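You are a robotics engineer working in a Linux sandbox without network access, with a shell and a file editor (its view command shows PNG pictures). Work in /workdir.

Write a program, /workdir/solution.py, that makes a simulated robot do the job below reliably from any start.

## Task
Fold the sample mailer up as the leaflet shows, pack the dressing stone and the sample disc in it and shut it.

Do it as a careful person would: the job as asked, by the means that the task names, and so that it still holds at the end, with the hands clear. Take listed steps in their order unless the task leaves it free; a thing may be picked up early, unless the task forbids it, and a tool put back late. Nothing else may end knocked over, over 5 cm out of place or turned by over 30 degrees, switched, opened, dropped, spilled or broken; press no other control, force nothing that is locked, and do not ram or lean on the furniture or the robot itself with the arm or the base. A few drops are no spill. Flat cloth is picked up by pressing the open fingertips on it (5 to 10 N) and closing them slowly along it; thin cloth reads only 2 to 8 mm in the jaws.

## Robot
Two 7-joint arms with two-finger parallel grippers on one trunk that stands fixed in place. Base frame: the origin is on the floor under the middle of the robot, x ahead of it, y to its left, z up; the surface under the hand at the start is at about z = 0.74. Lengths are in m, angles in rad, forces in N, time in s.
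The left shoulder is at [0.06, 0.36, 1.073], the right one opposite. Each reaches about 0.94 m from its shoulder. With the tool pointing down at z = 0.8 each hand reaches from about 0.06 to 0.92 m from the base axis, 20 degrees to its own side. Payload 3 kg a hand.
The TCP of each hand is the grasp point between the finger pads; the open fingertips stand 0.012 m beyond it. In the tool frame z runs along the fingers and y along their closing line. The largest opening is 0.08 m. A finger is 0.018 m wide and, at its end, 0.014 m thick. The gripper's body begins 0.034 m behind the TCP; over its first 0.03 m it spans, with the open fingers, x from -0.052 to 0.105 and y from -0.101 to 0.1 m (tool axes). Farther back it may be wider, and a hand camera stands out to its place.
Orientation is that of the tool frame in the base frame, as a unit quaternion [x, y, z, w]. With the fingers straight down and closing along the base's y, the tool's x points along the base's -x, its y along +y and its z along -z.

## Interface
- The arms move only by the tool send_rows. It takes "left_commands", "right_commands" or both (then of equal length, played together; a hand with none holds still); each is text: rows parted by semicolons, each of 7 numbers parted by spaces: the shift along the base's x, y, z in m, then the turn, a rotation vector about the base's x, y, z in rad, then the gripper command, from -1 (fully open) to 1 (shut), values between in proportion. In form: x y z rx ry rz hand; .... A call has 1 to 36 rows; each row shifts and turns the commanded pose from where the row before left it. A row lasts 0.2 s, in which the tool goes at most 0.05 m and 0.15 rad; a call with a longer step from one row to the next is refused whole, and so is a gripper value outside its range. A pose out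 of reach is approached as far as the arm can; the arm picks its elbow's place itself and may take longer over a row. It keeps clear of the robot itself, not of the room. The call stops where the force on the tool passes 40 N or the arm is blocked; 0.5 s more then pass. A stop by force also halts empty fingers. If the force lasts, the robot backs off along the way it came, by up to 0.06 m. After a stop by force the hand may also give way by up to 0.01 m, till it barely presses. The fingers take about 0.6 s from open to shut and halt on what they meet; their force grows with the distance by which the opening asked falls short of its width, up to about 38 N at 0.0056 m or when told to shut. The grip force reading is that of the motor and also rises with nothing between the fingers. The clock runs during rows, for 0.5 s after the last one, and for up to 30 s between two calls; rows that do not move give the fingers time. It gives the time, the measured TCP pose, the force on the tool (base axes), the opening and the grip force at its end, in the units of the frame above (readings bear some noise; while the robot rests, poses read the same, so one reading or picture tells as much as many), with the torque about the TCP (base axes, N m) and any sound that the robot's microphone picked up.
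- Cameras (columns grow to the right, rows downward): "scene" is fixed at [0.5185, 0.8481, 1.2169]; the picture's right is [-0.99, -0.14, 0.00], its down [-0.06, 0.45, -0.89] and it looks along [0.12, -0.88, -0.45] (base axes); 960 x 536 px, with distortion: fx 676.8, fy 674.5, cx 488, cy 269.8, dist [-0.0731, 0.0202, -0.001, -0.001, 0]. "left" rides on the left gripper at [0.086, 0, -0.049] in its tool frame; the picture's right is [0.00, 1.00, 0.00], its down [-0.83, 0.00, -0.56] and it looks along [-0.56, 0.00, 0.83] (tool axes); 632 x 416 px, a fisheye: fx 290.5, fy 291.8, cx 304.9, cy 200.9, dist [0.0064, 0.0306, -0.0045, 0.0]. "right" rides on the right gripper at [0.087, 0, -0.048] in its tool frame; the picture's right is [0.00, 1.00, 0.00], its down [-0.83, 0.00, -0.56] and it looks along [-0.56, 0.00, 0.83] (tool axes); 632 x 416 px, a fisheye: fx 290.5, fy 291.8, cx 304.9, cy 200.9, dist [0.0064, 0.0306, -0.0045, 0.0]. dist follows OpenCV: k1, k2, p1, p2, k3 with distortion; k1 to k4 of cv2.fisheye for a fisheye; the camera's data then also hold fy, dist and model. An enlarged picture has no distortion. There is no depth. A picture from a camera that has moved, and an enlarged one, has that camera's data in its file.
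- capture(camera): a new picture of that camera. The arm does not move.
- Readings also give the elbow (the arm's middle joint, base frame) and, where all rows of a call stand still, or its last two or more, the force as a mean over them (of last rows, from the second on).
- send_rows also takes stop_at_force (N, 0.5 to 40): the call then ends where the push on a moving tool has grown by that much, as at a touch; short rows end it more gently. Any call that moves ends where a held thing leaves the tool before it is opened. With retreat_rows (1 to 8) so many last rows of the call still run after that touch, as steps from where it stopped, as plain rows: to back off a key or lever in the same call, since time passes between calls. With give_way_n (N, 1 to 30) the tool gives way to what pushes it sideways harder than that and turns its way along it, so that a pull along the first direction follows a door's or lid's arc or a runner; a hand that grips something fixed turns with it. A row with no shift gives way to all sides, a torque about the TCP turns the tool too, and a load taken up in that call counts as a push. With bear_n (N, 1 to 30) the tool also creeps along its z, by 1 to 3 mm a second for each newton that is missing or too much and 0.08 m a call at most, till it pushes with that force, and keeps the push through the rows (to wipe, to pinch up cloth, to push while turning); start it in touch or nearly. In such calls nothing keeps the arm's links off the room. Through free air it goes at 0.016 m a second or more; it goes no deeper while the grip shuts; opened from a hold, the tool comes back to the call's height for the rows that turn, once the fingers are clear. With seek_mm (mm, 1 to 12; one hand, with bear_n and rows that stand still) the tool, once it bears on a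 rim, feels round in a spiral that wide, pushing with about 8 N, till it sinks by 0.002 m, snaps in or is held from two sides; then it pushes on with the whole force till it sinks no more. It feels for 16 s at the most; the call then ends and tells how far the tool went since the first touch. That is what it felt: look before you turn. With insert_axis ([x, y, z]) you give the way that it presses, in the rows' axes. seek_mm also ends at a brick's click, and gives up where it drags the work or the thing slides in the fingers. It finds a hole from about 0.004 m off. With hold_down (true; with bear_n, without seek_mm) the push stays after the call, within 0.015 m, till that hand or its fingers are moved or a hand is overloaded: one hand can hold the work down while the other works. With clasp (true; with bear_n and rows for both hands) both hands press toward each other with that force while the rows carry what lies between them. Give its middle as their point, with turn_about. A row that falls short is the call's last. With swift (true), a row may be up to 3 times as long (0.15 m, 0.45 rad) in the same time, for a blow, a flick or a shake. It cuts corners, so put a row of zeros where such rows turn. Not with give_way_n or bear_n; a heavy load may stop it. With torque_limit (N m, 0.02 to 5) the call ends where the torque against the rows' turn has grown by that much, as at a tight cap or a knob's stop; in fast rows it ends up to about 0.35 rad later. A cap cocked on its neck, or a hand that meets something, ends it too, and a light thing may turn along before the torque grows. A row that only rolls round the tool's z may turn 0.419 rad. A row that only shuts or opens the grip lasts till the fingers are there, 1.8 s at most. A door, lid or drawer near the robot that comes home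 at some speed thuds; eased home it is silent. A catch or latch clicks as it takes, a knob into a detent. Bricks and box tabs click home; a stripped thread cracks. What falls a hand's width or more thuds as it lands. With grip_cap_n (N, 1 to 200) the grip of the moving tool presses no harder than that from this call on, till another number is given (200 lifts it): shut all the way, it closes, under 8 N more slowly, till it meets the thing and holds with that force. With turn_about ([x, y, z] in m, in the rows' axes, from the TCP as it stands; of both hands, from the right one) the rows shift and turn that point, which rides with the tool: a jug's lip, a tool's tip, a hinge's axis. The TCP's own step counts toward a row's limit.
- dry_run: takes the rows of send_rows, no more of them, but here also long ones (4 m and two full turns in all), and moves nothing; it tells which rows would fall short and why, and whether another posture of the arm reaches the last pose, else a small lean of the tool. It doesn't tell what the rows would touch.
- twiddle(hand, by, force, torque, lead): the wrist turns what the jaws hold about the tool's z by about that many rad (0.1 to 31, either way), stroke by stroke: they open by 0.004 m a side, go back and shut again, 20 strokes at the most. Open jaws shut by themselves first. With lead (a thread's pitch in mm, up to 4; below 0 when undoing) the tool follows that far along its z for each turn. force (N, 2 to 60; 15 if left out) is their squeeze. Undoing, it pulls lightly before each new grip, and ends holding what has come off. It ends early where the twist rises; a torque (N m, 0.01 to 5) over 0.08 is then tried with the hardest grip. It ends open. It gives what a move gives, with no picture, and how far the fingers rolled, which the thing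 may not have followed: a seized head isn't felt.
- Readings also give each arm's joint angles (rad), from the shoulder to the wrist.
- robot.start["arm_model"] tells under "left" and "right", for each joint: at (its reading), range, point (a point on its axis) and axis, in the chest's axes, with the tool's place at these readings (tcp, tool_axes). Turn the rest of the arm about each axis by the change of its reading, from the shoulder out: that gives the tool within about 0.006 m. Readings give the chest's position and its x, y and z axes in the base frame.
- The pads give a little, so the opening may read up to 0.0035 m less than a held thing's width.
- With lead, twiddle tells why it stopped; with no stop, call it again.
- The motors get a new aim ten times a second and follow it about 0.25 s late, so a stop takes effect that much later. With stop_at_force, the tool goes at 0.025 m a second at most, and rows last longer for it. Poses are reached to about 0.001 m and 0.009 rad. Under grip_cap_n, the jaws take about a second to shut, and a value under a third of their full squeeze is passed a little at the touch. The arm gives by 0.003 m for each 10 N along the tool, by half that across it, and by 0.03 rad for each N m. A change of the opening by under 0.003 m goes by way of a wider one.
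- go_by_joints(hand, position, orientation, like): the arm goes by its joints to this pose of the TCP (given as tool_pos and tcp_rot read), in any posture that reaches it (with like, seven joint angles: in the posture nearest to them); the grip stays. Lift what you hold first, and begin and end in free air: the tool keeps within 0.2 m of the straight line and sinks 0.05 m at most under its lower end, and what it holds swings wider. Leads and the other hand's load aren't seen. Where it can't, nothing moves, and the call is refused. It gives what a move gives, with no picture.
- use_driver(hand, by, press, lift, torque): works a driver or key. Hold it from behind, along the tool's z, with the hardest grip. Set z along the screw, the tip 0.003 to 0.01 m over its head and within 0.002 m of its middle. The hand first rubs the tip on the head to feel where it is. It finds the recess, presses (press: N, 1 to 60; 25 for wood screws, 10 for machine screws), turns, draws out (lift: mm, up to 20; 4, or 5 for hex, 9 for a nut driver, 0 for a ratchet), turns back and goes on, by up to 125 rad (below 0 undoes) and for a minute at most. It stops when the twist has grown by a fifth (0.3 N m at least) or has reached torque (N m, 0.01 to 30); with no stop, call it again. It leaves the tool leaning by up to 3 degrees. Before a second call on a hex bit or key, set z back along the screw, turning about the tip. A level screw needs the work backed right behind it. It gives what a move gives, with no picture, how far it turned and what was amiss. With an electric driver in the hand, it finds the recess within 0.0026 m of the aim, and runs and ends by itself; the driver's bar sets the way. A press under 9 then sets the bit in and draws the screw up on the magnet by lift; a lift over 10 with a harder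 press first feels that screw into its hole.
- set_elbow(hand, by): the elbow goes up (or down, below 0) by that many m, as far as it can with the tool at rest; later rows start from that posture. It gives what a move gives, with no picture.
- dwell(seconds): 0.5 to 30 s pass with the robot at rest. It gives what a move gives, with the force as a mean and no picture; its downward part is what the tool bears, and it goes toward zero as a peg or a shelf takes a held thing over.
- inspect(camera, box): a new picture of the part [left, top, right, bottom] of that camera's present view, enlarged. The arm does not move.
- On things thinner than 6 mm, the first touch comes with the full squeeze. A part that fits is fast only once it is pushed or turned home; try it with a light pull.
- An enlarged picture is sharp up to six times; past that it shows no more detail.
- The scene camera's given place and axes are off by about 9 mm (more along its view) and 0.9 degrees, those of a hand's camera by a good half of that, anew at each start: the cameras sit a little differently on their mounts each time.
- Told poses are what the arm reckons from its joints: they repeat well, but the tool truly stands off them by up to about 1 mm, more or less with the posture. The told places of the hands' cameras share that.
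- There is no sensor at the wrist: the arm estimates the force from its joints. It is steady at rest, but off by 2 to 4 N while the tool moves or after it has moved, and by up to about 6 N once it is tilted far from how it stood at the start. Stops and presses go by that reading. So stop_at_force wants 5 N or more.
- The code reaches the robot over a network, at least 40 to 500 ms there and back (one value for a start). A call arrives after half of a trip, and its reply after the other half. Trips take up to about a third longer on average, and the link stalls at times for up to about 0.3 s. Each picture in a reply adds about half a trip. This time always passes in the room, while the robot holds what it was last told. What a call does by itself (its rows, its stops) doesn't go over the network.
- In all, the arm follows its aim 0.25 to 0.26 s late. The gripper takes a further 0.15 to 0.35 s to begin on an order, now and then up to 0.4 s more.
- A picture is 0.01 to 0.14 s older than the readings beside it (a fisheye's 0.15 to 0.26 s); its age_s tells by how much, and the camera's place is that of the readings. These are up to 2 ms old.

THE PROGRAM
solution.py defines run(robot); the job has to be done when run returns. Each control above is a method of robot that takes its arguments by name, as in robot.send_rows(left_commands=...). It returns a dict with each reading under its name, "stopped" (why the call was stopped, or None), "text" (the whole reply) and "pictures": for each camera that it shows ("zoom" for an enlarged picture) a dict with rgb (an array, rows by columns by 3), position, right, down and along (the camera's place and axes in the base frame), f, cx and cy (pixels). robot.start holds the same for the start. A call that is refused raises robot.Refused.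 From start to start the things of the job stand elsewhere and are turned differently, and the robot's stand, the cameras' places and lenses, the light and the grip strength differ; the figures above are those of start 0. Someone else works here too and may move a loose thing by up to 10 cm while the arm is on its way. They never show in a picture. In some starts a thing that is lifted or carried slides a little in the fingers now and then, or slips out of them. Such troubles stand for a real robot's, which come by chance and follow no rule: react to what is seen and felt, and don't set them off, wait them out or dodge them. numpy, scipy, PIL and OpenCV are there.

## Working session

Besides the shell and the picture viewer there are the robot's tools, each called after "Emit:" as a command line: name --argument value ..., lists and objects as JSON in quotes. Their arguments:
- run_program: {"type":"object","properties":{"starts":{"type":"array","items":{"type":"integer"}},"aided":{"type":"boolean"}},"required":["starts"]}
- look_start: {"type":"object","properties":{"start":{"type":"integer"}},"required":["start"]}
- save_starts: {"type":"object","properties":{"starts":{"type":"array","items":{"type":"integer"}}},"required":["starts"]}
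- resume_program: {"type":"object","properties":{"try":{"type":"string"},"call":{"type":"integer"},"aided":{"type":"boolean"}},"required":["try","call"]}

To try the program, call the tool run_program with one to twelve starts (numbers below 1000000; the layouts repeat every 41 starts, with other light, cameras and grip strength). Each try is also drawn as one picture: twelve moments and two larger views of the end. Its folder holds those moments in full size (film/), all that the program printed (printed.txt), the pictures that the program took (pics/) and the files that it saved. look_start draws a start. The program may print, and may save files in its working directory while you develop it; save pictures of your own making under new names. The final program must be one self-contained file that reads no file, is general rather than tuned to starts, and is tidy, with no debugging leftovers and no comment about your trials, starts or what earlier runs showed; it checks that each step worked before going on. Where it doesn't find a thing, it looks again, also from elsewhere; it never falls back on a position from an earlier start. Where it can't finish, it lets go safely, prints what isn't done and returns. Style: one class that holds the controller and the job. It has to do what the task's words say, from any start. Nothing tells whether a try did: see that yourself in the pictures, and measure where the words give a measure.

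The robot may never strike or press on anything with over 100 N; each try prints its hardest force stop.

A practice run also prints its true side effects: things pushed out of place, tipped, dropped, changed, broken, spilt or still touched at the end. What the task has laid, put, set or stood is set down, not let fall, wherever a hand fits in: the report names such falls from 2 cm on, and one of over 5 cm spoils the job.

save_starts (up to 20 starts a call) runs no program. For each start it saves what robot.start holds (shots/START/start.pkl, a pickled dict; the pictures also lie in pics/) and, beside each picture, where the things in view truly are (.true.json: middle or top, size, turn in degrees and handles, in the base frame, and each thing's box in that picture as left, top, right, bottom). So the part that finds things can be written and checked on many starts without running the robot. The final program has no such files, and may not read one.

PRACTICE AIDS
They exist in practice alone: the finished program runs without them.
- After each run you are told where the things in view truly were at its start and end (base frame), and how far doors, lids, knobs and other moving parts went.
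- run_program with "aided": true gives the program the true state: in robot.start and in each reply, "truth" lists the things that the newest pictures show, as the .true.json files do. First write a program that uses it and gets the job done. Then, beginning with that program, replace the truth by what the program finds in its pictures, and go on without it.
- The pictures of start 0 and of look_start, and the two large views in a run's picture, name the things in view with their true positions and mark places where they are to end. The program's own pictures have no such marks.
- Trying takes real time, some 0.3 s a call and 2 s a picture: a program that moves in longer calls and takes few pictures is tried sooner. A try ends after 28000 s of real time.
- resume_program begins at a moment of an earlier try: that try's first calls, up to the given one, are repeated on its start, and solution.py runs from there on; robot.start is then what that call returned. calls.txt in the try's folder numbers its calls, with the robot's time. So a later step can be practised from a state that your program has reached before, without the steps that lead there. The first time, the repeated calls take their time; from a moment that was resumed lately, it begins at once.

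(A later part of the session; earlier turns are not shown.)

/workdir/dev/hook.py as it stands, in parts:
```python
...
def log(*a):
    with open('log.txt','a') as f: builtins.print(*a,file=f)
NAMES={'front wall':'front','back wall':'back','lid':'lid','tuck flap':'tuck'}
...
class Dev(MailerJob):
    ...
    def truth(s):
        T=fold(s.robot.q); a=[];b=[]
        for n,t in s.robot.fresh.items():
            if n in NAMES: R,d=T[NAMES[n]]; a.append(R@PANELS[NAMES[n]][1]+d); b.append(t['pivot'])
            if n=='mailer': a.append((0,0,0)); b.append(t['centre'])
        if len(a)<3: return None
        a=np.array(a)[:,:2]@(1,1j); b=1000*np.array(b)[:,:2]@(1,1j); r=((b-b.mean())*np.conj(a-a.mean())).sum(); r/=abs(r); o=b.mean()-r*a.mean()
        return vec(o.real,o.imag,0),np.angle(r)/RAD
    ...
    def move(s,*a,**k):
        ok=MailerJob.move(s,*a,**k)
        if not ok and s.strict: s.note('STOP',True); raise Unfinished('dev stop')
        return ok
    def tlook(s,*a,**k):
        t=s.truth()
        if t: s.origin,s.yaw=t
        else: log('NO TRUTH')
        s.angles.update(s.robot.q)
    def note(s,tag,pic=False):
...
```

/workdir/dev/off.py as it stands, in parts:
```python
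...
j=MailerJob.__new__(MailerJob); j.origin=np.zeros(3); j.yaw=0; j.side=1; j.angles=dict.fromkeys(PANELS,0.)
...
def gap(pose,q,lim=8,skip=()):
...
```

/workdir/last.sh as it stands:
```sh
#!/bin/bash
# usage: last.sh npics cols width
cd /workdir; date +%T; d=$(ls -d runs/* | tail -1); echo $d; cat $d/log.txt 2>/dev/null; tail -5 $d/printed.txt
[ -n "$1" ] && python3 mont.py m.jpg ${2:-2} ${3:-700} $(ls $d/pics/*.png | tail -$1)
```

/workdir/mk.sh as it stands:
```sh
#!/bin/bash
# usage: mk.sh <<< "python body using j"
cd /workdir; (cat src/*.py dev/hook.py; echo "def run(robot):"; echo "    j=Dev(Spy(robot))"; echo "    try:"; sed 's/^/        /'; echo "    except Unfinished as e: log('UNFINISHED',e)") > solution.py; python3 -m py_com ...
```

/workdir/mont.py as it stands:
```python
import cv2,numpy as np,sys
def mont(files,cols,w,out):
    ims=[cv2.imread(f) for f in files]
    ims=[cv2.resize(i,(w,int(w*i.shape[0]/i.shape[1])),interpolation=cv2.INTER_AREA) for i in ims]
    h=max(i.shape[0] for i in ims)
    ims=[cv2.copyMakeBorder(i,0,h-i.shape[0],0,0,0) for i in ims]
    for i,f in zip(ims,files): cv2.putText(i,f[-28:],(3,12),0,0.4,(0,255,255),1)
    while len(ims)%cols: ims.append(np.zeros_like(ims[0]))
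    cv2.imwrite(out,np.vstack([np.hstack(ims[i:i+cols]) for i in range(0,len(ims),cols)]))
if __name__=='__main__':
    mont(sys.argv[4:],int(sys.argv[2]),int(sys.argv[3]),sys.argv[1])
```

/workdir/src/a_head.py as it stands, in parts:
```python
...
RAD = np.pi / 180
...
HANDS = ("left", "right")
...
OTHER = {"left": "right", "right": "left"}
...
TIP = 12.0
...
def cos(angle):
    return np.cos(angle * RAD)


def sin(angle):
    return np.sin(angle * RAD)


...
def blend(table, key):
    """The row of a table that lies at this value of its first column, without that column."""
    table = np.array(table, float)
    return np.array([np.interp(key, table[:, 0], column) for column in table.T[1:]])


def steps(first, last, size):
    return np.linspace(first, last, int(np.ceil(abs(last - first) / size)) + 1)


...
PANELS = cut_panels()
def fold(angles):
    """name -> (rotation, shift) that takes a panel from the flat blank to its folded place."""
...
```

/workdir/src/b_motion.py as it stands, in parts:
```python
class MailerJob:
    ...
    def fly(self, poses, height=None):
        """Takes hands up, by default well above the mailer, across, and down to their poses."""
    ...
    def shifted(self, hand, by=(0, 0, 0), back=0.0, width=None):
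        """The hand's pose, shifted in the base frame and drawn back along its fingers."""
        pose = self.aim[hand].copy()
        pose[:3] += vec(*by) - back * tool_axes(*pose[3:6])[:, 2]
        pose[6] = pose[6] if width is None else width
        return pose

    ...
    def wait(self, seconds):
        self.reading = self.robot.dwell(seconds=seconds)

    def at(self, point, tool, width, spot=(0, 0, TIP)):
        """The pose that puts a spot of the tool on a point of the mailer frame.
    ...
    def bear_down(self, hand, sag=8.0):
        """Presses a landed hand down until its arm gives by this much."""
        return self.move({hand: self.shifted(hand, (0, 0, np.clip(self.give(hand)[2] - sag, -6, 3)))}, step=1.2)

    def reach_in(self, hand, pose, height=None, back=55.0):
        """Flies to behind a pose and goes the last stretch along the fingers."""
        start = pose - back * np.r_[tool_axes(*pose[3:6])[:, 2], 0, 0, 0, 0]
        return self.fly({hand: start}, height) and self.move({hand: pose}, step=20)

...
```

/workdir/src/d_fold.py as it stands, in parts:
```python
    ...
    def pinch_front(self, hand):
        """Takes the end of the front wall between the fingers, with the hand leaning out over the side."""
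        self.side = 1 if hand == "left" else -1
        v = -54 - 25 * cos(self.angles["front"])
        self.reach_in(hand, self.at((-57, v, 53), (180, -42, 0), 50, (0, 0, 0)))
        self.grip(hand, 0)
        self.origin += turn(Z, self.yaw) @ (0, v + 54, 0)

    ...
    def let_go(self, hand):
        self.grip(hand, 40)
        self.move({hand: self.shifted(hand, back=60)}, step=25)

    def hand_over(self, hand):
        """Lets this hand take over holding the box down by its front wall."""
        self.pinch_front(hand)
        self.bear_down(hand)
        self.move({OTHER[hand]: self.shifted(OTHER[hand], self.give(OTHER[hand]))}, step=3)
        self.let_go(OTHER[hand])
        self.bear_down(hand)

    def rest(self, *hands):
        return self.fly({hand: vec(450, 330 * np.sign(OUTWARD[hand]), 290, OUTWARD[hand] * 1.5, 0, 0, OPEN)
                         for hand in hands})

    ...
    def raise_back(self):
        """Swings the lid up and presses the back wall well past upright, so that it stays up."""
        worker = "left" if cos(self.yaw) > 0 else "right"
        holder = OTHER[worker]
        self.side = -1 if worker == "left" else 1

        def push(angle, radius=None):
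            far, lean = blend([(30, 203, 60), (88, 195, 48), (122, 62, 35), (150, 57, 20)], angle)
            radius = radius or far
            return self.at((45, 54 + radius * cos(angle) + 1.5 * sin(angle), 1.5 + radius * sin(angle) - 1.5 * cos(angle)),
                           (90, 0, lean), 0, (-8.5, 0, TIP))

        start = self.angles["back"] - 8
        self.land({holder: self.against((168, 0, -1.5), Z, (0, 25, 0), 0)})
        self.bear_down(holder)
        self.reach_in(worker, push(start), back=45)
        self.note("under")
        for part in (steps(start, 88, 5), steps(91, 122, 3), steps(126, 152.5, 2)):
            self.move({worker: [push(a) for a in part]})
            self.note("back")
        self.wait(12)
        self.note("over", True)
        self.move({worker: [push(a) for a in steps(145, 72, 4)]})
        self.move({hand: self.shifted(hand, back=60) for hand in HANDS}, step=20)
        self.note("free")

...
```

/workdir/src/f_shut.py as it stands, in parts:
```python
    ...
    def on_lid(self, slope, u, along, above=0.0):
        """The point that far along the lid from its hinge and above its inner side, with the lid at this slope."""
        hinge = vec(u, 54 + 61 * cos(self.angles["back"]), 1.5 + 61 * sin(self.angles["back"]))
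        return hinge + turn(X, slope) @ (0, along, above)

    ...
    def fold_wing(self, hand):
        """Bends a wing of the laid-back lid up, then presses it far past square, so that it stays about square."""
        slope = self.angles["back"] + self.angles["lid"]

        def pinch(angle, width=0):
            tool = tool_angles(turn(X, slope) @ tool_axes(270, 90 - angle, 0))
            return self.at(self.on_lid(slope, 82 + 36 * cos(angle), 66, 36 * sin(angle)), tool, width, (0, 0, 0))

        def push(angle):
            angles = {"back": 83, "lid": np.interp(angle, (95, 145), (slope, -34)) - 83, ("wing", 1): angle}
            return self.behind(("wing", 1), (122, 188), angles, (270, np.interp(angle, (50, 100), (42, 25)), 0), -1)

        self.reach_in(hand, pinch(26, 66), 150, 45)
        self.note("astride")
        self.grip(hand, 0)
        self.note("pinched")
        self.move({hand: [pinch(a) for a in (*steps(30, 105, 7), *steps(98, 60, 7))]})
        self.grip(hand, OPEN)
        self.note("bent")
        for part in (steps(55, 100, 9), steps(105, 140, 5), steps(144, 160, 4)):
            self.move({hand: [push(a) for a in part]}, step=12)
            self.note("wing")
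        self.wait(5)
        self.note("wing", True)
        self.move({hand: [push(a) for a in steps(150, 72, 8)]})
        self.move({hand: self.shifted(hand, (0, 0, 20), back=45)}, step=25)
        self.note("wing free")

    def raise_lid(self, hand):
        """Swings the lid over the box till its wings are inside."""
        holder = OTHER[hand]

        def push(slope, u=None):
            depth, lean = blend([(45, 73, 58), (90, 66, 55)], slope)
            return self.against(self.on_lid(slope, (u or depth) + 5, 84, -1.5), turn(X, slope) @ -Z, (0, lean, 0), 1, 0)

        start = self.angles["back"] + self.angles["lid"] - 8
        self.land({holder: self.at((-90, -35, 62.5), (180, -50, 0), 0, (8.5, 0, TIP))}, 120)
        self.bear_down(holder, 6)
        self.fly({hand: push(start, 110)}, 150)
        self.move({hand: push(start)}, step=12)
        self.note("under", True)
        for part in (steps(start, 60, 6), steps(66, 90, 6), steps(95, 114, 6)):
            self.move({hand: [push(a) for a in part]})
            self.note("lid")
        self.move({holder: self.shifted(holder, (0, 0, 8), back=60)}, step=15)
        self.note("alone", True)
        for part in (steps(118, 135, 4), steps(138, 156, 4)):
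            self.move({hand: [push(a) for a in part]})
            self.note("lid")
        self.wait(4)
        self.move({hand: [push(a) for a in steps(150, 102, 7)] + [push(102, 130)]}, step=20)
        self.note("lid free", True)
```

```bash
cd /workdir && ./last.sh 6 2 700
```

```text
18:44:55
runs/047_start16
#7 astride t=482 front=90 back=85 lid=-63 tuck=64 d=[-0.  0.] -0.0 tilt0 |r e=[ 0.5 -0.2  5.8] F=[ 1 -4 14] rw=2.7
#8 pinched t=484 front=90 back=85 lid=-63 tuck=64 Lw=26 d=[-0.5 -0.5] 0.5 tilt0 lw=2.7 |r e=[ 0.3 -0.3  5.7] F=[ 4 -4 14] rw=2.7
#11 bent t=494 front=90 back=85 lid=-63 tuck=64 Lw=50 d=[-0.3  0.2] 0.3 tilt0 |r e=[0.4 0.3 5.3] F=[ 2 -2 14] rw=2.7
#12 wing t=496 front=90 back=85 lid=-63 tuck=64 Lw=97 d=[0.6 1.6] -0.7 tilt0 |r e=[0.4 0.8 5.2] F=[ 2 -1 12] rw=2.7
#13 wing t=498 front=90 back=83 lid=-100 tuck=64 Lw=157 d=[1.1 2.3] -1.1 tilt0 |r e=[0.8 0.9 5.2] F=[ 2 -2 12] rw=3.1
#14 wing t=500 front=90 back=83 lid=-112 tuck=64 Lw=172 d=[1.2 2.3] -1.1 tilt0 |r e=[0.8 0.9 5.1] F=[ 0 -2 12] rw=3.1
#15 wing t=506 front=90 back=83 lid=-112 tuck=64 Lw=172 d=[1.1 2.2] -1.0 tilt0 |r e=[0.9 0.8 4.9] F=[ 1  0 12] rw=3.1
#19 wing free t=510 front=90 back=83 lid=-70 tuck=64 Lw=102 d=[0.9 1.5] -0.4 tilt0 |r e=[1.  0.5 4.8] F=[ 3 -2 12] rw=2.7
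#29 astride t=528 front=90 back=83 lid=-70 tuck=64 Lw~102 d=[0.1 0.1] -0.0 tilt0 |l e=[-0.1 -0.2  7.9] F=[ 0 -4 19] lw=2.7 |r e=[ 0.8 -0.3 -0. ] F=[ 3 -1 -4]
#30 pinched t=529 front=90 back=83 lid=-69 tuck=64 Rw=26 Lw~102 d=[ 0.4 -0.3] -0.4 tilt0 |l e=[ 0.  -0.   8.2] F=[-1 -4 18] lw=2.7 |r e=[ 0.3 -0.8  0.3] F=[ 2  0 -5] rw=2.7
#32 bent t=537 front=90 back=85 lid=-70 tuck=64 Rw=50 Lw~102 d=[0.2 0.6] 0.2 tilt0 |l e=[0.1 0.4 8.1] F=[-1 -3 18] lw=2.7
#33 wing t=540 front=90 back=85 lid=-69 tuck=64 Rw=97 Lw=101 d=[-0.2  1.1] 0.6 tilt0 |l e=[-0.1  0.5  7.9] F=[ 0 -2 17] lw=2.7 |r e=[ 1.6 -0.4  0.6] F=[ 6  0 -2]
#34 wing t=542 front=90 back=85 lid=-102 tuck=64 Rw=156 Lw=101 d=[-0.7  1.8] 1.0 tilt0 |l e=[-0.1  0.7  7.9] F=[ 0 -3 18] lw=2.7
#35 wing t=543 front=90 back=85 lid=-113 tuck=64 Rw=172 Lw=101 d=[-0.7  1.9] 1.0 tilt0 |l e=[-0.1  0.7  7.9] F=[ 0 -3 18] lw=2.7
#36 wing t=549 front=90 back=85 lid=-113 tuck=64 Rw=172 Lw=101 d=[-0.8  1.9] 1.0 tilt0 |l e=[-0.2  0.7  7.8] F=[ 0 -2 17] lw=2.7
#39 wing free t=553 front=90 back=85 lid=-71 tuck=64 Rw=101 Lw=101 d=[-0.5  1.5] 0.8 tilt0 |l e=[-0.2  0.7  7.8] F=[-1 -3 18] lw=2.7
#50 under t=571 front=90 back=85 lid=-71 tuck=64 Rw=101 Lw=101 d=[-0.  0.] -0.0 tilt0 |l e=[-0.   0.4  5.8] F=[ 0 -2 15] |r e=[1.3 0.1 0.2] F=[ 3 -2 -3]
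#52 lid t=574 front=90 back=85 lid=-26 tuck=64 Rw=101 Lw=101 d=[-0.9  0.1] 0.3 tilt1 |l e=[-0.3  0.4  5.7] F=[ 0 -3 16]
#53 lid t=575 front=90 back=85 lid=5 tuck=64 Rw=101 Lw=101 d=[-1.8  0.1] 0.4 tilt2 |l e=[-1.1  0.6  5.7] F=[-3 -4 15] |r e=[ 1.8  0.2 -0.4] F=[ 5 -1 -4]
#54 lid t=577 front=90 back=85 lid=28 tuck=64 Rw=101 Lw=101 d=[0.2 0. ] -0.1 tilt0 |l e=[-0.1  0.3  5.7] F=[-1 -3 15]
#55 alone t=578 front=90 back=85 lid=24 tuck=64 Rw=101 Lw=101 d=[-2.3 -3.6] -1.6 tilt0
#57 lid t=580 front=90 back=86 lid=43 tuck=64 Rw=101 Lw=101 d=[-1.8 -6.6] -3.3 tilt0
#58 lid t=582 front=90 back=88 lid=63 tuck=64 Rw=101 Lw=101 d=[-1.5 -6.9] -3.7 tilt0
#60 lid free t=590 front=90 back=88 lid=18 tuck=64 Rw=101 Lw=101 d=[-1.5 -7.3] -3.8 tilt0
```

View /workdir/m.jpg

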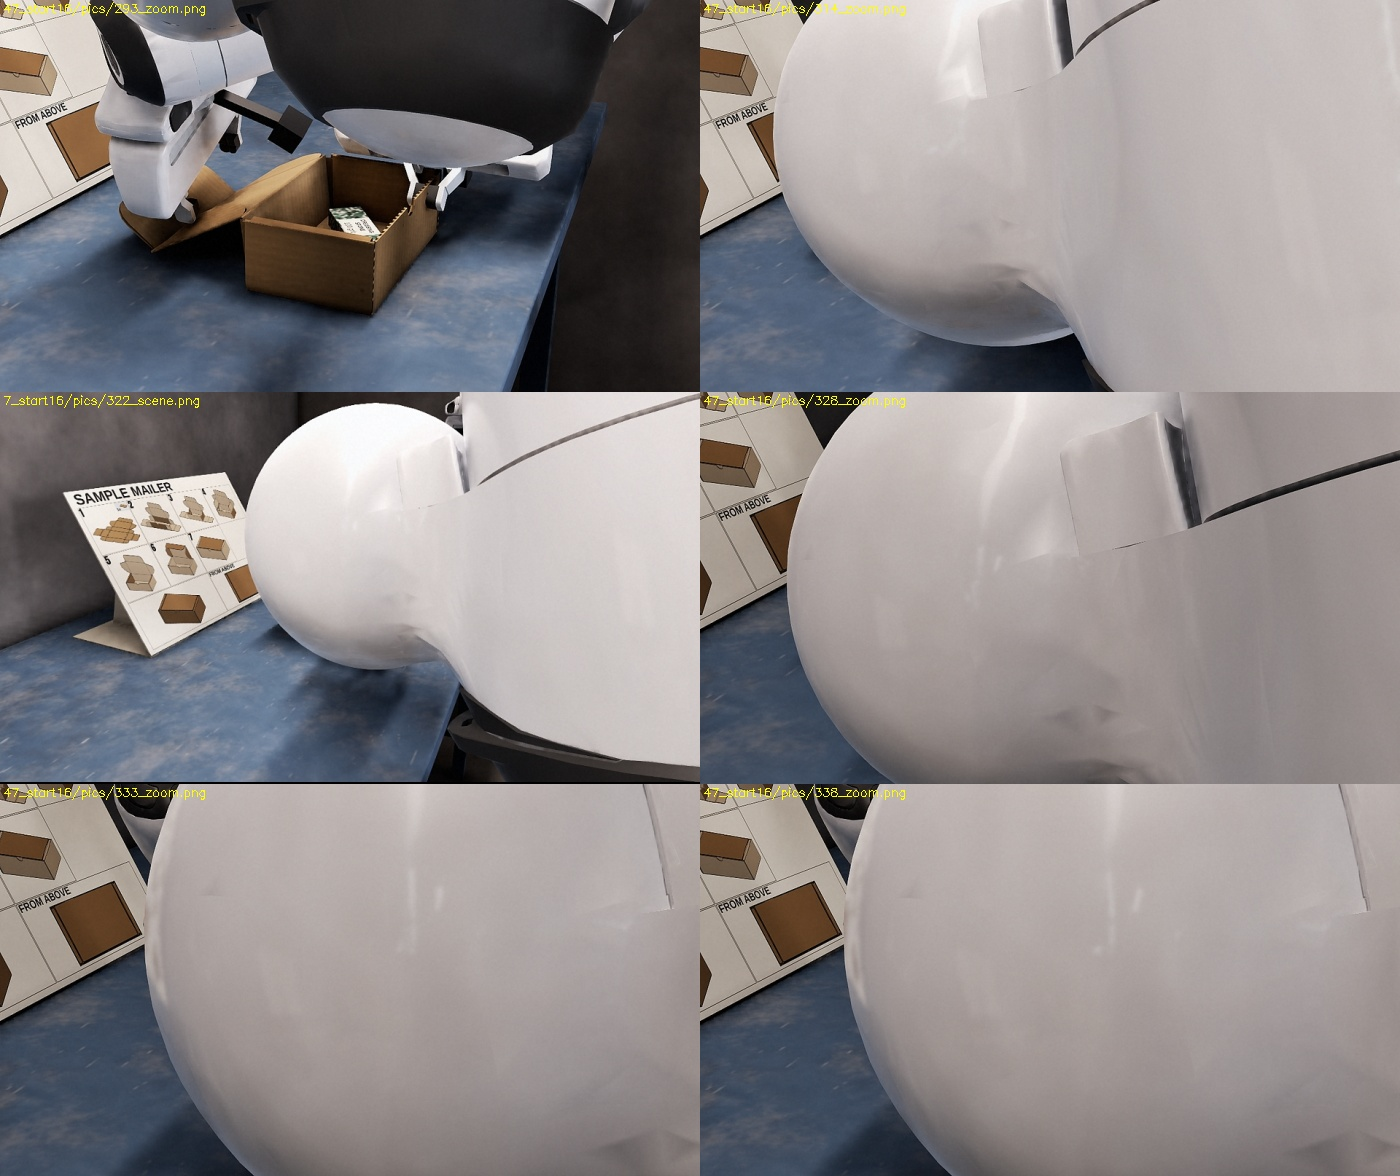

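```bash
cd /workdir && tail -1 runs/047_start16/calls.txt
cat >> src/f_shut.py <<'E'
    def astride_ridge(self, slope, bend, down, width=52.0):
        """The pose with one fingertip this far down the tuck flap and the other on the lid."""
        front = self.on_lid(slope, 0, 104.6 + down * cos(bend) + 1.5 * sin(bend), down * sin(bend) - 1.5 * cos(bend))
        roll = slope - 180 + np.arcsin((down * sin(bend) - 1.5 * cos(bend) + 1.5) / width) / RAD
        return self.at(front, (0, 0, -roll), width, (0, width / 2, TIP))

    def tuck_in(self, hand):
        """Straddles the ridge between lid and tuck flap, steers the flap into the box and presses the lid shut."""
        way = [(96, 64, 16), (112, 64, 28), (122, 68, 38), (130, 88, 42), (139, 108, 42), (149, 110, 40),
               (156, 108, 30), (165, 98, 14), (173, 92, 4), (180, 90, -1.5)]
        self.side = 1 if hand == "right" else -1

        def pose(slope):
            return self.astride_ridge(slope, *blend(way, slope))

        start = self.angles["back"] + self.angles["lid"] - 5
        self.reach_in(hand, pose(start), back=40)
        self.note("astride", True)
        for part in (steps(start, 122, 2.5), steps(124, 130, 1.5), steps(131.5, 139, 1.5), steps(141, 149, 2), steps(151, 158, 2), steps(160, 170, 2), steps(172, 180, 1.5)):
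            self.move({hand: [pose(a) for a in part]})
            self.note("in %d" % part[-1], part[-1] in (149, 158))
        self.bear_down(hand, 5)
        self.wait(12)
        self.note("pressed", True)
        self.move({hand: self.shifted(hand, (0, 0, 15))}, step=3)
        self.move({hand: self.shifted(hand, (0, 0, 80))})
        self.note("off")
        self.wait(10)
        self.note("later", True)

E
cat > /tmp/t.py <<'E'
exec(open('dev/off.py').read())
j.angles['back']=88
way = [(96, 64, 16), (112, 64, 28), (122, 68, 38), (130, 88, 42), (139, 108, 42), (149, 110, 40),(156, 108, 30), (165, 98, 14), (173, 92, 4), (180, 90, -1.5)]
for s,t,b in way:
    p=j.astride_ridge(s,t,b); q={'front':90,'back':88,'lid':s-88,'tuck':t}
    for k in(1,-1): q.update({('outer',k):90,('top',k):81,('inner',k):98,('wing',k):95,('front ear',k):90,('back ear',k):90})
    print(s,t,b,p,gap(p,q,10))
E
python3 /tmp/t.py
```

```text
286 589.5 s inspect
96 64 16 [  0.   51.9 154.1   0.    0.   67.   52. ] pad+1/tuck:1 pad-1/lid:1
112 64 28 [  0.   17.  156.4   0.    0.   38.   52. ] pad+1/tuck:1 pad-1/lid:2
122 68 38 [  0.   -8.9 151.4   0.    0.   13.9  52. ] pad-1/lid:2 pad+1/tuck:2
130 88 42 [  0.  -20.7 132.8   0.    0.   -6.6  52. ] pad-1/lid:2 pad+1/tuck:2
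139 108 42 [  0.  -17.9 110.4   0.    0.  -12.7  52. ] pad-1/lid:2 pad+1/tuck:2
149 110 40 [  0.  -21.8  97.    0.    0.  -18.6  52. ] pad+1/tuck:1 pad-1/lid:2
156 108 30 [  0.  -21.1  92.4   0.    0.  -11.9  52. ] pad-1/lid:2 pad+1/tuck:2 fin+1/tuck:9
165 98 14 [  0.  -22.6  88.9   0.    0.   -2.4  52. ] pad+1/tuck:2 pad-1/lid:2 pad+1/lid:4 fin+1/lid:7 fin+1/tuck:7
173 92 4 [  0.  -23.4  83.    0.    0.    0.9  52. ] pad+1/tuck:1 pad-1/lid:2 pad+1/lid:2 pad+1/front:10
180 90 -1.5 [  0. -24.  76.   0.   0.   0.  52.] pad-1/lid:2 pad+1/lid:2 pad+1/tuck:2 pad+1/front:2
```

```bash
cd /workdir && python3 - <<'E'
s=open('src/f_shut.py').read()
a=s.index('        way = [(96, 64, 16)'); b=s.index('        self.side = 1 if hand == "right" else -1\n\n        def pose(slope)')
s=s[:a]+'''        way = [(120, self.angles["tuck"], 41), (130, 88, 42), (139, 108, 42), (149, 110, 40),
               (156, 108, 30), (165, 98, 14), (173, 92, 4), (180, 90, -1.5)]
'''+s[b:]
open('src/f_shut.py','w').write(s)
E
./mk.sh <<'E'
j.quiet=[(w,s) for w in('front ear','back ear','outer','top','inner') for s in(1,-1)]
j.angles.update(back=88,lid=18); j.rest(*HANDS); j.robot.capture(camera='scene'); j.tlook()
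j.tuck_in('right'); j.robot.capture(camera='right')
E
```

```text
(no output)
```

Emit:
resume_program --try "047_start16" --call 286 --aided true

```text
start 16: the program ran to its end; ended at 638 s after 23 calls; force stops 0; side effects: none; picture: runs/048_start16/film.png
truly, at the start (base frame, m): sample mailer middle [0.529, 0.054, 0.741], turned -108.0 degrees; dressing stone middle [0.575, -0.263, 0.748], turned 28.0 degrees; sample mailer inside top [0.533, 0.053, 0.743], turned -108.0 degrees; sample disc middle [0.755, 0.285, 0.748], turned 93.0 degrees; sample mailer right inner wall middle [0.471, -0.128, 0.741], turned to 0.0 degrees (shut 90.0, open 0.0); sample mailer right wall top middle [0.481, -0.096, 0.741], turned to 0.0 degrees (shut 90.0, open 0.0); sample mailer left front ear middle [0.485, 0.188, 0.741], turned to -0.0 degrees (shut 90.0, open 0.0); sample mailer right outer wall middle [0.492, -0.064, 0.741], turned to -0.0 degrees (shut 90.0, open 0.0); sample mailer right back ear middle [0.574, -0.079, 0.741], turned to 0.0 degrees (shut 90.0, open 0.0); sample mailer left wall top middle [0.577, 0.205, 0.741], turned to 0.0 degrees (shut 90.0, open 0.0); sample mailer left inner wall middle [0.588, 0.236, 0.741], turned to 0.0 degrees (shut 90.0, open 0.0); sample mailer left outer wall middle [0.567, 0.172, 0.741], turned to -0.0 degrees (shut 90.0, open 0.0); sample mailer right front ear middle [0.416, -0.029, 0.741], turned to -0.0 degrees (shut 90.0, open 0.0); sample mailer right lid wing middle [0.658, -0.096, 0.741], turned to 0.0 degrees (shut 90.0, open 0.0); sample mailer front wall middle [0.449, 0.08, 0.741], turned to 0.0 degrees (shut 90.0, open 0.0); sample mailer left back ear middle [0.643, 0.137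, 0.741], turned to 0.0 degrees (shut 90.0, open 0.0)
truly, at the end (base frame, m): sample mailer middle [0.549, 0.007, 0.741], turned -94.0 degrees; dressing stone middle [0.55, -0.022, 0.751], turned 122.0 degrees; sample mailer inside top [0.553, 0.006, 0.743], turned -94.0 degrees; sample disc middle [0.573, 0.034, 0.751], turned 40.0 degrees; sample mailer tuck flap middle [0.501, 0.01, 0.872], turned to 52.3 degrees (shut 90.0, open 0.0); sample mailer lid middle [0.565, 0.005, 0.839], turned to 45.1 degrees (shut 90.0, open 0.0); sample mailer left lid wing middle [0.555, 0.084, 0.824], turned to 101.0 degrees (shut 90.0, open 0.0); sample mailer right lid wing middle [0.544, -0.071, 0.824], turned to 100.9 degrees (shut 90.0, open 0.0); sample mailer front wall middle [0.496, 0.011, 0.772], turned to 90.3 degrees (shut 90.0, open 0.0); sample mailer right wall top middle [0.543, -0.083, 0.803], turned to 81.0 degrees (shut 90.0, open 0.0); sample mailer left wall top middle [0.556, 0.097, 0.803], turned to 82.3 degrees (shut 90.0, open 0.0); sample mailer left front ear middle [0.526, 0.099, 0.771], turned to 89.5 degrees (shut 90.0, open 0.0); sample mailer right front ear middle [0.513, -0.081, 0.771], turned to 89.5 degrees (shut 90.0, open 0.0); sample mailer right inner wall middle [0.543, -0.08, 0.774], turned to 98.3 degrees (shut 90.0, open 0.0); sample mailer left inner wall middle [0.556, 0.093, 0.773], turned to 96.9 degrees (shut 90.0, open 0.0); sample mailer back wall middle [0.603, 0.003, 0.772], turned to 90.6 degrees (shut 90.0, open 0.0)
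truly, parts that move: sample mailer right inner wall turns from 90 (shut) to 0 (open) degrees: 0 at the start, 0 to 98.4 on the way, 98.3 at the end; sample mailer right wall top turns from 90 (shut) to 0 (open) degrees: 0 at the start, 0 to 81 on the way, 81 at the end; sample mailer left front ear turns from 90 (shut) to 0 (open) degrees: -0 at the start, -0 to 90.1 on the way, 89.5 at the end; sample mailer right outer wall turns from 90 (shut) to 0 (open) degrees: -0 at the start, -0 to 89.6 on the way, 89.6 at the end; sample mailer right back ear turns from 90 (shut) to 0 (open) degrees: 0 at the start, 0 to 89.6 on the way, 89.5 at the end; sample mailer left wall top turns from 90 (shut) to 0 (open) degrees: 0 at the start, 0 to 82.3 on the way, 82.3 at the end; sample mailer left inner wall turns from 90 (shut) to 0 (open) degrees: 0 at the start, 0 to 97.8 on the way, 96.9 at the end; sample mailer left outer wall turns from 90 (shut) to 0 (open) degrees: -0 at the start, -0 to 90.4 on the way, 89.6 at the end
```

```bash
cd /workdir && ./last.sh 6 2 700
```

```text
18:56:17
runs/048_start16
#4 astride t=598 front=90 back=88 lid=31 tuck=64 Rw=101 Lw=101 d=[ 0.  30.9] 0.1 tilt0
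#7 in 122 t=601 front=90 back=88 lid=47 tuck=64 Rw=101 Lw=101 d=[-0.1 29. ] 0.0 tilt0
#8 in 130 t=602 front=90 back=88 lid=55 tuck=64 Rw=101 Lw=101 d=[ 0.1 28.7] 0.1 tilt0
#9 in 139 t=604 front=90 back=88 lid=64 tuck=64 Rw=101 Lw=101 d=[ 0.  28.8] 0.0 tilt0
#10 in 149 t=606 front=90 back=89 lid=70 tuck=64 Rw=101 Lw=101 d=[-0.1 28.5] 0.1 tilt0
#12 in 158 t=607 front=90 back=89 lid=76 tuck=64 Rw=101 Lw=101 d=[-0.1 28.7] 0.0 tilt0
#14 in 170 t=609 front=90 back=90 lid=83 tuck=64 Rw=101 Lw=101 d=[ 0.1 28.6] 0.1 tilt0
#15 in 180 t=611 front=90 back=90 lid=87 tuck=42 Rw=101 Lw=101 d=[ 0.1 28.6] 0.1 tilt0 |r e=[0.  0.9 4.2] F=[ 4 -4 10]
#17 pressed t=624 front=90 back=90 lid=87 tuck=37 Rw=101 Lw=101 d=[-0.1 28.7] 0.1 tilt0 |r e=[-0.1  0.8  3.9] F=[ 4 -3 11]
#20 off t=627 front=90 back=91 lid=45 tuck=52 Rw=101 Lw=101 d=[-0.2 28.1] 0.2 tilt0
#21 later t=638 front=90 back=91 lid=45 tuck=52 Rw=101 Lw=101 d=[-0.2 28.1] 0.2 tilt0
```

```bash
cd /workdir && python3 - <<'E'
s=open('dev/hook.py').read()
s=s.replace("            if n in NAMES: R,d=T","            if n in NAMES and known(PANELS[NAMES[n]][0]): R,d=T")
s=s.replace("        T=fold(s.robot.q); a=[];b=[]\n","        T=fold(s.robot.q); a=[];b=[]\n        known=lambda p: p=='floor' or p in s.robot.q and known(PANELS[p][0])\n")
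open('dev/hook.py','w').write(s)
E
./mk.sh <<'E'
j.quiet=[(w,s) for w in('front ear','back ear','outer','top','inner') for s in(1,-1)]
j.angles.update(back=88,lid=18); j.robot.q['back']=88; j.robot.seen['back']=0; j.rest(*HANDS); j.robot.capture(camera='scene'); j.tlook(); log(j.origin,j.yaw)
j.tuck_in('right'); j.robot.capture(camera='right')
E
```

```text
(no output)
```

Emit:
resume_program --try "047_start16" --call 286 --aided true

```text
start 16: the program ran to its end; ended at 639 s after 23 calls; force stops 0; side effects: none; picture: runs/049_start16/film.png
truly, at the start (base frame, m): sample mailer middle [0.529, 0.054, 0.741], turned -108.0 degrees; dressing stone middle [0.575, -0.263, 0.748], turned 28.0 degrees; sample mailer inside top [0.533, 0.053, 0.743], turned -108.0 degrees; sample disc middle [0.755, 0.285, 0.748], turned 93.0 degrees; sample mailer right inner wall middle [0.471, -0.128, 0.741], turned to 0.0 degrees (shut 90.0, open 0.0); sample mailer right wall top middle [0.481, -0.096, 0.741], turned to 0.0 degrees (shut 90.0, open 0.0); sample mailer left front ear middle [0.485, 0.188, 0.741], turned to -0.0 degrees (shut 90.0, open 0.0); sample mailer right outer wall middle [0.492, -0.064, 0.741], turned to -0.0 degrees (shut 90.0, open 0.0); sample mailer right back ear middle [0.574, -0.079, 0.741], turned to 0.0 degrees (shut 90.0, open 0.0); sample mailer left wall top middle [0.577, 0.205, 0.741], turned to 0.0 degrees (shut 90.0, open 0.0); sample mailer left inner wall middle [0.588, 0.236, 0.741], turned to 0.0 degrees (shut 90.0, open 0.0); sample mailer left outer wall middle [0.567, 0.172, 0.741], turned to -0.0 degrees (shut 90.0, open 0.0); sample mailer right front ear middle [0.416, -0.029, 0.741],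 turned to -0.0 degrees (shut 90.0, open 0.0); sample mailer right lid wing middle [0.658, -0.096, 0.741], turned to 0.0 degrees (shut 90.0, open 0.0); sample mailer front wall middle [0.449, 0.08, 0.741], turned to 0.0 degrees (shut 90.0, open 0.0); sample mailer left back ear middle [0.643, 0.137, 0.741], turned to 0.0 degrees (shut 90.0, open 0.0)
truly, at the end (base frame, m): sample mailer middle [0.57, 0.004, 0.741], turned -95.0 degrees; dressing stone middle [0.569, -0.025, 0.751], turned 122.0 degrees; sample mailer tuck flap middle [0.522, 0.008, 0.873], turned to 52.3 degrees (shut 90.0, open 0.0); sample mailer lid middle [0.586, 0.003, 0.84], turned to 44.6 degrees (shut 90.0, open 0.0); sample mailer left lid wing middle [0.576, 0.081, 0.824], turned to 101.0 degrees (shut 90.0, open 0.0); sample mailer right lid wing middle [0.564, -0.074, 0.824], turned to 100.2 degrees (shut 90.0, open 0.0); sample mailer front wall middle [0.516, 0.008, 0.772], turned to 90.0 degrees (shut 90.0, open 0.0); sample mailer left wall top middle [0.577, 0.094, 0.803], turned to 82.3 degrees (shut 90.0, open 0.0); sample mailer right wall top middle [0.562, -0.086, 0.803], turned to 81.0 degrees (shut 90.0, open 0.0); sample mailer left inner wall middle [0.576, 0.09, 0.773], turned to 96.9 degrees (shut 90.0, open 0.0); sample mailer right inner wall middle [0.563, -0.082, 0.774], turned to 98.3 degrees (shut 90.0, open 0.0); sample mailer back wall middle [0.623, 0.0, 0.772], turned to 90.4 degrees (shut 90.0, open 0.0); sample mailer left outer wall middle [0.577, 0.097, 0.772], turned to 89.6 degrees (shut 90.0, open 0.0); sample mailer right outer wall middle [0.562, -0.089, 0.772], turned to 89.6 degrees (shut 90.0, open 0.0); leaflet middle [0.962, 0.002, 0.873], turned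 -92.0 degrees
truly, parts that move: sample mailer right inner wall turns from 90 (shut) to 0 (open) degrees: 0 at the start, 0 to 98.3 on the way, 98.3 at the end; sample mailer right wall top turns from 90 (shut) to 0 (open) degrees: 0 at the start, 0 to 81 on the way, 81 at the end; sample mailer left front ear turns from 90 (shut) to 0 (open) degrees: -0 at the start, -0 to -0 on the way, -0 at the end; sample mailer right outer wall turns from 90 (shut) to 0 (open) degrees: -0 at the start, -0 to 89.6 on the way, 89.6 at the end; sample mailer right back ear turns from 90 (shut) to 0 (open) degrees: 0 at the start, 0 to 89.5 on the way, 89.5 at the end; sample mailer left wall top turns from 90 (shut) to 0 (open) degrees: 0 at the start, 0 to 82.3 on the way, 82.3 at the end; sample mailer left inner wall turns from 90 (shut) to 0 (open) degrees: 0 at the start, 0 to 96.9 on the way, 96.9 at the end; sample mailer left outer wall turns from 90 (shut) to 0 (open) degrees: -0 at the start, -0 to 89.6 on the way, 89.6 at the end
```

```bash
cd /workdir && ./last.sh 6 2 700
```

```text
18:57:59
runs/049_start16
[551.6   6.2   0. ] -94.46033064668337
#4 astride t=598 front=90 back=88 lid=18 tuck=64 Rw=101 Lw=101 d=[0. 0.] 0.0 tilt0
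#7 in 122 t=600 front=90 back=88 lid=34 tuck=68 Rw=101 Lw=101 d=[-0.1  0. ] 0.0 tilt0
#8 in 130 t=602 front=90 back=88 lid=43 tuck=86 Rw=101 Lw=101 d=[0.3 0.5] 0.1 tilt0
#9 in 139 t=605 front=90 back=88 lid=59 tuck=82 Rw=101 Lw=101 d=[ 0.8 15.8] -0.2 tilt0
#10 in 149 t=607 front=90 back=88 lid=68 tuck=80 Rw=101 Lw=101 d=[ 1.  17.3] -0.1 tilt0
#12 in 158 t=608 front=90 back=88 lid=75 tuck=65 Rw=101 Lw=101 d=[ 1.  18.4] -0.2 tilt0
#14 in 170 t=610 front=90 back=90 lid=82 tuck=65 Rw=101 Lw=101 d=[ 1.  18.5] -0.2 tilt0
#15 in 180 t=612 front=90 back=90 lid=86 tuck=47 Rw=101 Lw=101 d=[ 1.  18.5] -0.1 tilt0 |r e=[-0.2  0.9  4.3] F=[ 3 -2 10]
#17 pressed t=626 front=90 back=90 lid=87 tuck=42 Rw=100 Lw=101 d=[ 0.8 18.8] -0.1 tilt0 |r e=[-0.6  0.9  4.3] F=[ 4 -4 11]
#20 off t=628 front=90 back=90 lid=45 tuck=52 Rw=100 Lw=101 d=[ 0.9 18.2] -0.0 tilt0
#21 later t=639 front=90 back=90 lid=45 tuck=52 Rw=100 Lw=101 d=[ 0.9 18.2] -0.0 tilt0
```

```bash
cd /workdir && python3 - <<'E'
s=open('src/f_shut.py').read()
s=s.replace("steps(105, 140, 5), steps(144, 160, 4)):","steps(105, 146, 4)):").replace("self.move({hand: [push(a) for a in steps(150, 72, 8)]})","self.move({hand: [push(a) for a in steps(140, 72, 8)]})").replace('self.note("wing", True)','self.note("wing")')
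s=s.replace("self.at((-90, -35, 62.5)","self.at((-92.5, -25, 62.5)").replace("self.bear_down(holder, 6)","self.bear_down(holder, 7)")
s=s.replace('''        self.move({holder: self.shifted(holder, (0, 0, 8), back=60)}, step=15)
        self.note("alone", True)
''','').replace('self.note("under", True)','self.note("under")').replace('''step=20)
        self.note("lid free", True)''','''step=20)
        self.note("lid free")''')
s=s.replace('''            self.note("in %d" % part[-1], part[-1] in (149, 158))
''','''            self.note("in %d" % part[-1])
            if part[-1] in (139, 149, 158): self.robot.capture(camera=hand)
            if part[-1] == 158:
                self.move({OTHER[hand]: self.shifted(OTHER[hand], (0, 0, 9))}, step=3)
                self.move({OTHER[hand]: self.shifted(OTHER[hand], back=80)}, step=20)
                self.note("alone")
''')
open('src/f_shut.py','w').write(s)
E
./mk.sh <<'E'
j.robot.capture(camera='scene'); j.tlook()
j.quiet=[(w,s) for w in('front ear','back ear','outer','top','inner') for s in(1,-1)]
j.pinch_front('right'); j.bear_down('right'); j.tlook(); j.fold_wing('left'); j.tlook(); j.hand_over('left'); j.tlook(); j.fold_wing('right')
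j.rest('right'); j.bear_down('left',3); j.bear_down('left',0); j.let_go('left'); j.robot.capture(camera='left'); j.tlook(); j.raise_lid('right'); j.tlook(); j.tuck_in('right'); j.rest(*HANDS); j.note('end',True)
E
```

```text
(no output)
```

Emit:
resume_program --try "046_start16" --call 225 --aided true

```text
start 16: the program ran to its end; ended at 476 s after 5 calls; force stops 1, the hardest at 45 N; side effects: none; picture: runs/050_start16/film.png
truly, at the start (base frame, m): sample mailer middle [0.529, 0.054, 0.741], turned -108.0 degrees; dressing stone middle [0.575, -0.263, 0.748], turned 28.0 degrees; sample mailer inside top [0.533, 0.053, 0.743], turned -108.0 degrees; sample disc middle [0.755, 0.285, 0.748], turned 93.0 degrees; sample mailer right inner wall middle [0.471, -0.128, 0.741], turned to 0.0 degrees (shut 90.0, open 0.0); sample mailer right wall top middle [0.481, -0.096, 0.741], turned to 0.0 degrees (shut 90.0, open 0.0); sample mailer left front ear middle [0.485, 0.188, 0.741], turned to -0.0 degrees (shut 90.0, open 0.0); sample mailer right outer wall middle [0.492, -0.064, 0.741], turned to -0.0 degrees (shut 90.0, open 0.0); sample mailer right back ear middle [0.574, -0.079, 0.741], turned to 0.0 degrees (shut 90.0, open 0.0); sample mailer left wall top middle [0.577, 0.205, 0.741], turned to 0.0 degrees (shut 90.0, open 0.0); sample mailer left inner wall middle [0.588, 0.236, 0.741], turned to 0.0 degrees (shut 90.0, open 0.0); sample mailer left outer wall middle [0.567, 0.172, 0.741], turned to -0.0 degrees (shut 90.0, open 0.0); sample mailer right front ear middle [0.416, -0.029, 0.741], turned to -0.0 degrees (shut 90.0, open 0.0); sample mailer right lid wing middle [0.658, -0.096, 0.741], turned to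 0.0 degrees (shut 90.0, open 0.0); sample mailer front wall middle [0.449, 0.08, 0.741], turned to 0.0 degrees (shut 90.0, open 0.0); sample mailer left back ear middle [0.643, 0.137, 0.741], turned to 0.0 degrees (shut 90.0, open 0.0)
truly, at the end (base frame, m): sample mailer middle [0.571, 0.015, 0.741], turned -91.0 degrees; dressing stone middle [0.571, -0.014, 0.751], turned 126.0 degrees; sample mailer inside top [0.575, 0.014, 0.743], turned -91.0 degrees; sample disc middle [0.592, 0.043, 0.751], turned 43.0 degrees; sample mailer right front ear middle [0.54, -0.075, 0.77], turned to 89.5 degrees (shut 90.0, open 0.0); sample mailer right wall top middle [0.569, -0.076, 0.803], turned to 80.9 degrees (shut 90.0, open 0.0); sample mailer right inner wall middle [0.569, -0.072, 0.774], turned to 98.3 degrees (shut 90.0, open 0.0); sample mailer right outer wall middle [0.569, -0.079, 0.772], turned to 89.6 degrees (shut 90.0, open 0.0); sample mailer front wall middle [0.517, 0.015, 0.772], turned to 91.2 degrees (shut 90.0, open 0.0); sample mailer right back ear middle [0.602, -0.076, 0.773], turned to 89.6 degrees (shut 90.0, open 0.0); sample mailer back wall middle [0.627, 0.014, 0.772], turned to 85.1 degrees (shut 90.0, open 0.0); sample mailer left front ear middle [0.543, 0.105, 0.77], turned to 89.5 degrees (shut 90.0, open 0.0); sample mailer right lid wing middle [0.677, -0.092, 0.823], turned to 1.2 degrees (shut 90.0, open 0.0); sample mailer left wall top middle [0.572, 0.105, 0.803], turned to 81.5 degrees (shut 90.0, open 0.0); sample mailer left inner wall middle [0.572, 0.101, 0.774], turned to 97.7 degrees (shut 90.0, open 0.0); sample mailer left outer wall middle [0.572, 0.108, 0.772], turned to 89.6 degrees (shut 90.0, open 0.0)
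truly, parts that move: sample mailer right inner wall turns from 90 (shut) to 0 (open) degrees: 0 at the start, 0 to 98.4 on the way, 98.3 at the end; sample mailer right wall top turns from 90 (shut) to 0 (open) degrees: 0 at the start, 0 to 80.9 on the way, 80.9 at the end; sample mailer left front ear turns from 90 (shut) to 0 (open) degrees: -0 at the start, -0 to 89.5 on the way, 89.5 at the end; sample mailer right outer wall turns from 90 (shut) to 0 (open) degrees: -0 at the start, -0 to 89.6 on the way, 89.6 at the end; sample mailer right back ear turns from 90 (shut) to 0 (open) degrees: 0 at the start, 0 to 89.6 on the way, 89.6 at the end; sample mailer left wall top turns from 90 (shut) to 0 (open) degrees: 0 at the start, 0 to 81.5 on the way, 81.5 at the end; sample mailer left inner wall turns from 90 (shut) to 0 (open) degrees: 0 at the start, 0 to 97.8 on the way, 97.7 at the end; sample mailer left outer wall turns from 90 (shut) to 0 (open) degrees: -0 at the start, -0 to 89.6 on the way, 89.6 at the end
```

```bash
cd /workdir && ./last.sh 6 2 700
```

```text
18:59:32
runs/050_start16
TEXT #3 ['stopped in row 3 (right hand): the force on the tool passed its limit at 45 N (the readings are from after the stop); the commanded pose is now the measured one']
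#3 STOP t=475 front=91 back=85 lid~-64 d=[-9.   2.6] -1.0 tilt0
UNFINISHED dev stop
```

```bash
cd /workdir && tail -6 runs/050_start16/calls.txt; ls runs/050_start16/pics | tail -3; cat > /tmp/t.py <<'E'
exec(open('dev/off.py').read())
q={'front':90,'back':85,'lid':-64,'tuck':64}
for k in(1,-1): q.update({('outer',k):90,('top',k):81,('inner',k):98,('front ear',k):90,('back ear',k):90})
for w in (0,50):
  for u,z,l in((-57,53,42),(-55,55,40),(-52,55,36),(-50,56,42)):
    print(w,u,z,l,gap(j.at((u,-54,z),(180,-l,0),w,(0,0,0)),q,12))
E
python3 /tmp/t.py; python3 mont.py m.jpg 2 700 $(ls runs/050_start16/pics/*.png | tail -2); grep -n "truth\b" -A9 dev/hook.py | sed -n 20,40p
```

```text
225 471.4 s send_rows
226 471.5 s capture
227 474.1 s send_rows
228 475.4 s send_rows
229 475.4 s capture
230 475.5 s inspect
279_scene.png
280_zoom.json
280_zoom.png
0 -57 53 42 pad-1/front:-0 pad+1/front:0 fin-1/front:3 fin+1/front:3 fin+1/Li:5 fin+1/Lt:5 body/Lt:5 body/front:6 fin-1/Li:6 fin-1/Lt:6 body/Lo:6 body/Li:6 body/Lbe:7 body/Lfe:8 fin+1/Lfe:10 fin-1/Lfe:10 fin+1/Lo:11 fin-1/Lo:11
0 -55 55 40 pad-1/front:-0 pad+1/front:0 fin-1/front:3 fin+1/front:3 body/Li:7 body/Lt:7 fin+1/Li:9 fin-1/Li:9 fin+1/Lt:9 fin-1/Lt:9 body/front:9 body/Lo:10 body/Lbe:11 body/Lfe:11
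0 -52 55 36 pad-1/front:-0 pad+1/front:0 fin-1/front:3 fin+1/front:3 body/Li:10 body/Lt:10 body/front:11
0 -50 56 42 pad-1/front:-0 pad+1/front:0 fin-1/front:3 fin+1/front:3 body/Li:8 body/Lt:8 body/front:9 body/Lo:11 body/Lbe:12
50 -57 53 42 fin+1/Li:5 fin+1/Lt:5 body/Lt:5 body/front:6 body/Lo:6 body/Li:6 body/Lbe:7 body/Lfe:8 fin+1/Lo:11 fin+1/Lfe:11
50 -55 55 40 body/Li:7 body/Lt:7 fin+1/Li:9 fin+1/Lt:9 body/front:9 body/Lo:10 body/Lbe:11 body/Lfe:11
50 -52 55 36 body/Li:10 body/Lt:10 body/front:11
50 -50 56 42 body/Li:8 body/Lt:8 body/front:9 body/Lo:11 body/Lbe:12
35-        a=np.array(a)[:,:2]@(1,1j); b=1000*np.array(b)[:,:2]@(1,1j); r=((b-b.mean())*np.conj(a-a.mean())).sum(); r/=abs(r); o=b.mean()-r*a.mean()
36-        return vec(o.real,o.imag,0),np.angle(r)/RAD
37-    strict=True
--
43:        t=s.truth()
44-        if t: s.origin,s.yaw=t
45-        else: log('NO TRUTH')
46-        s.angles.update(s.robot.q)
47-    def note(s,tag,pic=False):
48-        o=f"#{s.robot.n} {tag} t={s.reading['t']:.0f} "+' '.join(f"{short(n)}{'=' if s.robot.seen[n]==s.robot.n else '~'}{s.robot.q[n]:.0f}" for n in PANELS if abs(s.robot.q.get(n,0))>1.5 and n not in getattr(s,'quiet',()))
49:        t=s.truth() if s.robot.T else None
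50-        if t: o+=f" d={(turn(Z,-s.yaw)@(t[0]-s.origin))[:2]} {wrap(t[1]-s.yaw):.1f} tilt{s.robot.T['mailer']['tilt']}"
51-        for h in HANDS:
52-            F=turn(Z,-s.yaw)@s.reading[h+'_ft_force']
53-            if np.linalg.norm(F)>5: o+=f" |{h[0]} e={turn(Z,-s.yaw)@(s.measured(h)-s.aim[h])[:3]} F={np.round(F).astype(int)}"
54-            if abs(s.measured(h)[6]-s.aim[h][6])>1: o+=f" {h[0]}w={s.measured(h)[6]:.1f}"
55-        log(o)
56-        if pic and PICS:
57-            if s.scam is None: s.scam=(s.robot.start.get('pictures') or {}).get('scene') or s.robot.capture(camera='scene')['pictures']['scene']
58-            P=(s.origin+(0,0,TABLE+70))/1000; u=proj(s.scam,P); k=s.scam['f']*0.3/np.linalg.norm(P-s.scam['position'])
```

View /workdir/m.jpg

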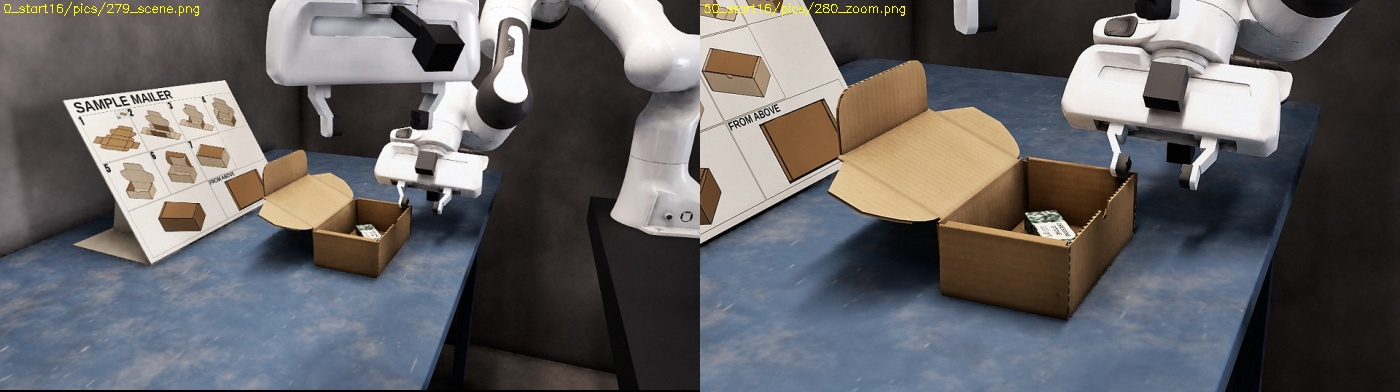

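```bash
cd /workdir && python3 - <<'E'
s=open('src/d_fold.py').read()
s=s.replace('''        self.reach_in(hand, self.at((-57, v, 53), (180, -42, 0), 50, (0, 0, 0)))
''','''        self.fly({hand: self.at((-62, v, 88), (180, -42, 0), 50, (0, 0, 0))})
        self.move({hand: self.at((-57, v, 53), (180, -42, 0), 50, (0, 0, 0))}, step=10)
''')
open('src/d_fold.py','w').write(s)
s=open('dev/hook.py').read()
s+='''def known(j,**q):
    for n,a in q.items(): j.robot.q.setdefault(n,a); j.robot.seen.setdefault(n,-1)
    j.angles.update(j.robot.q)
'''
open('dev/hook.py','w').write(s)
E
./mk.sh <<'E'
j.robot.capture(camera='scene'); log(list(j.robot.q)); known(j,front=90,back=85); j.tlook(); log(j.origin,j.yaw)
j.quiet=[(w,s) for w in('front ear','back ear','outer','top','inner') for s in(1,-1)]
j.pinch_front('right'); j.bear_down('right'); j.tlook(); j.fold_wing('left'); j.tlook(); j.hand_over('left'); j.tlook(); j.fold_wing('right')
j.rest('right'); j.bear_down('left',3); j.bear_down('left',0); j.let_go('left'); j.robot.capture(camera='left'); j.tlook(); j.raise_lid('right'); j.tlook(); j.tuck_in('right'); j.rest(*HANDS); j.note('end',True)
E
```

```text
(no output)
```

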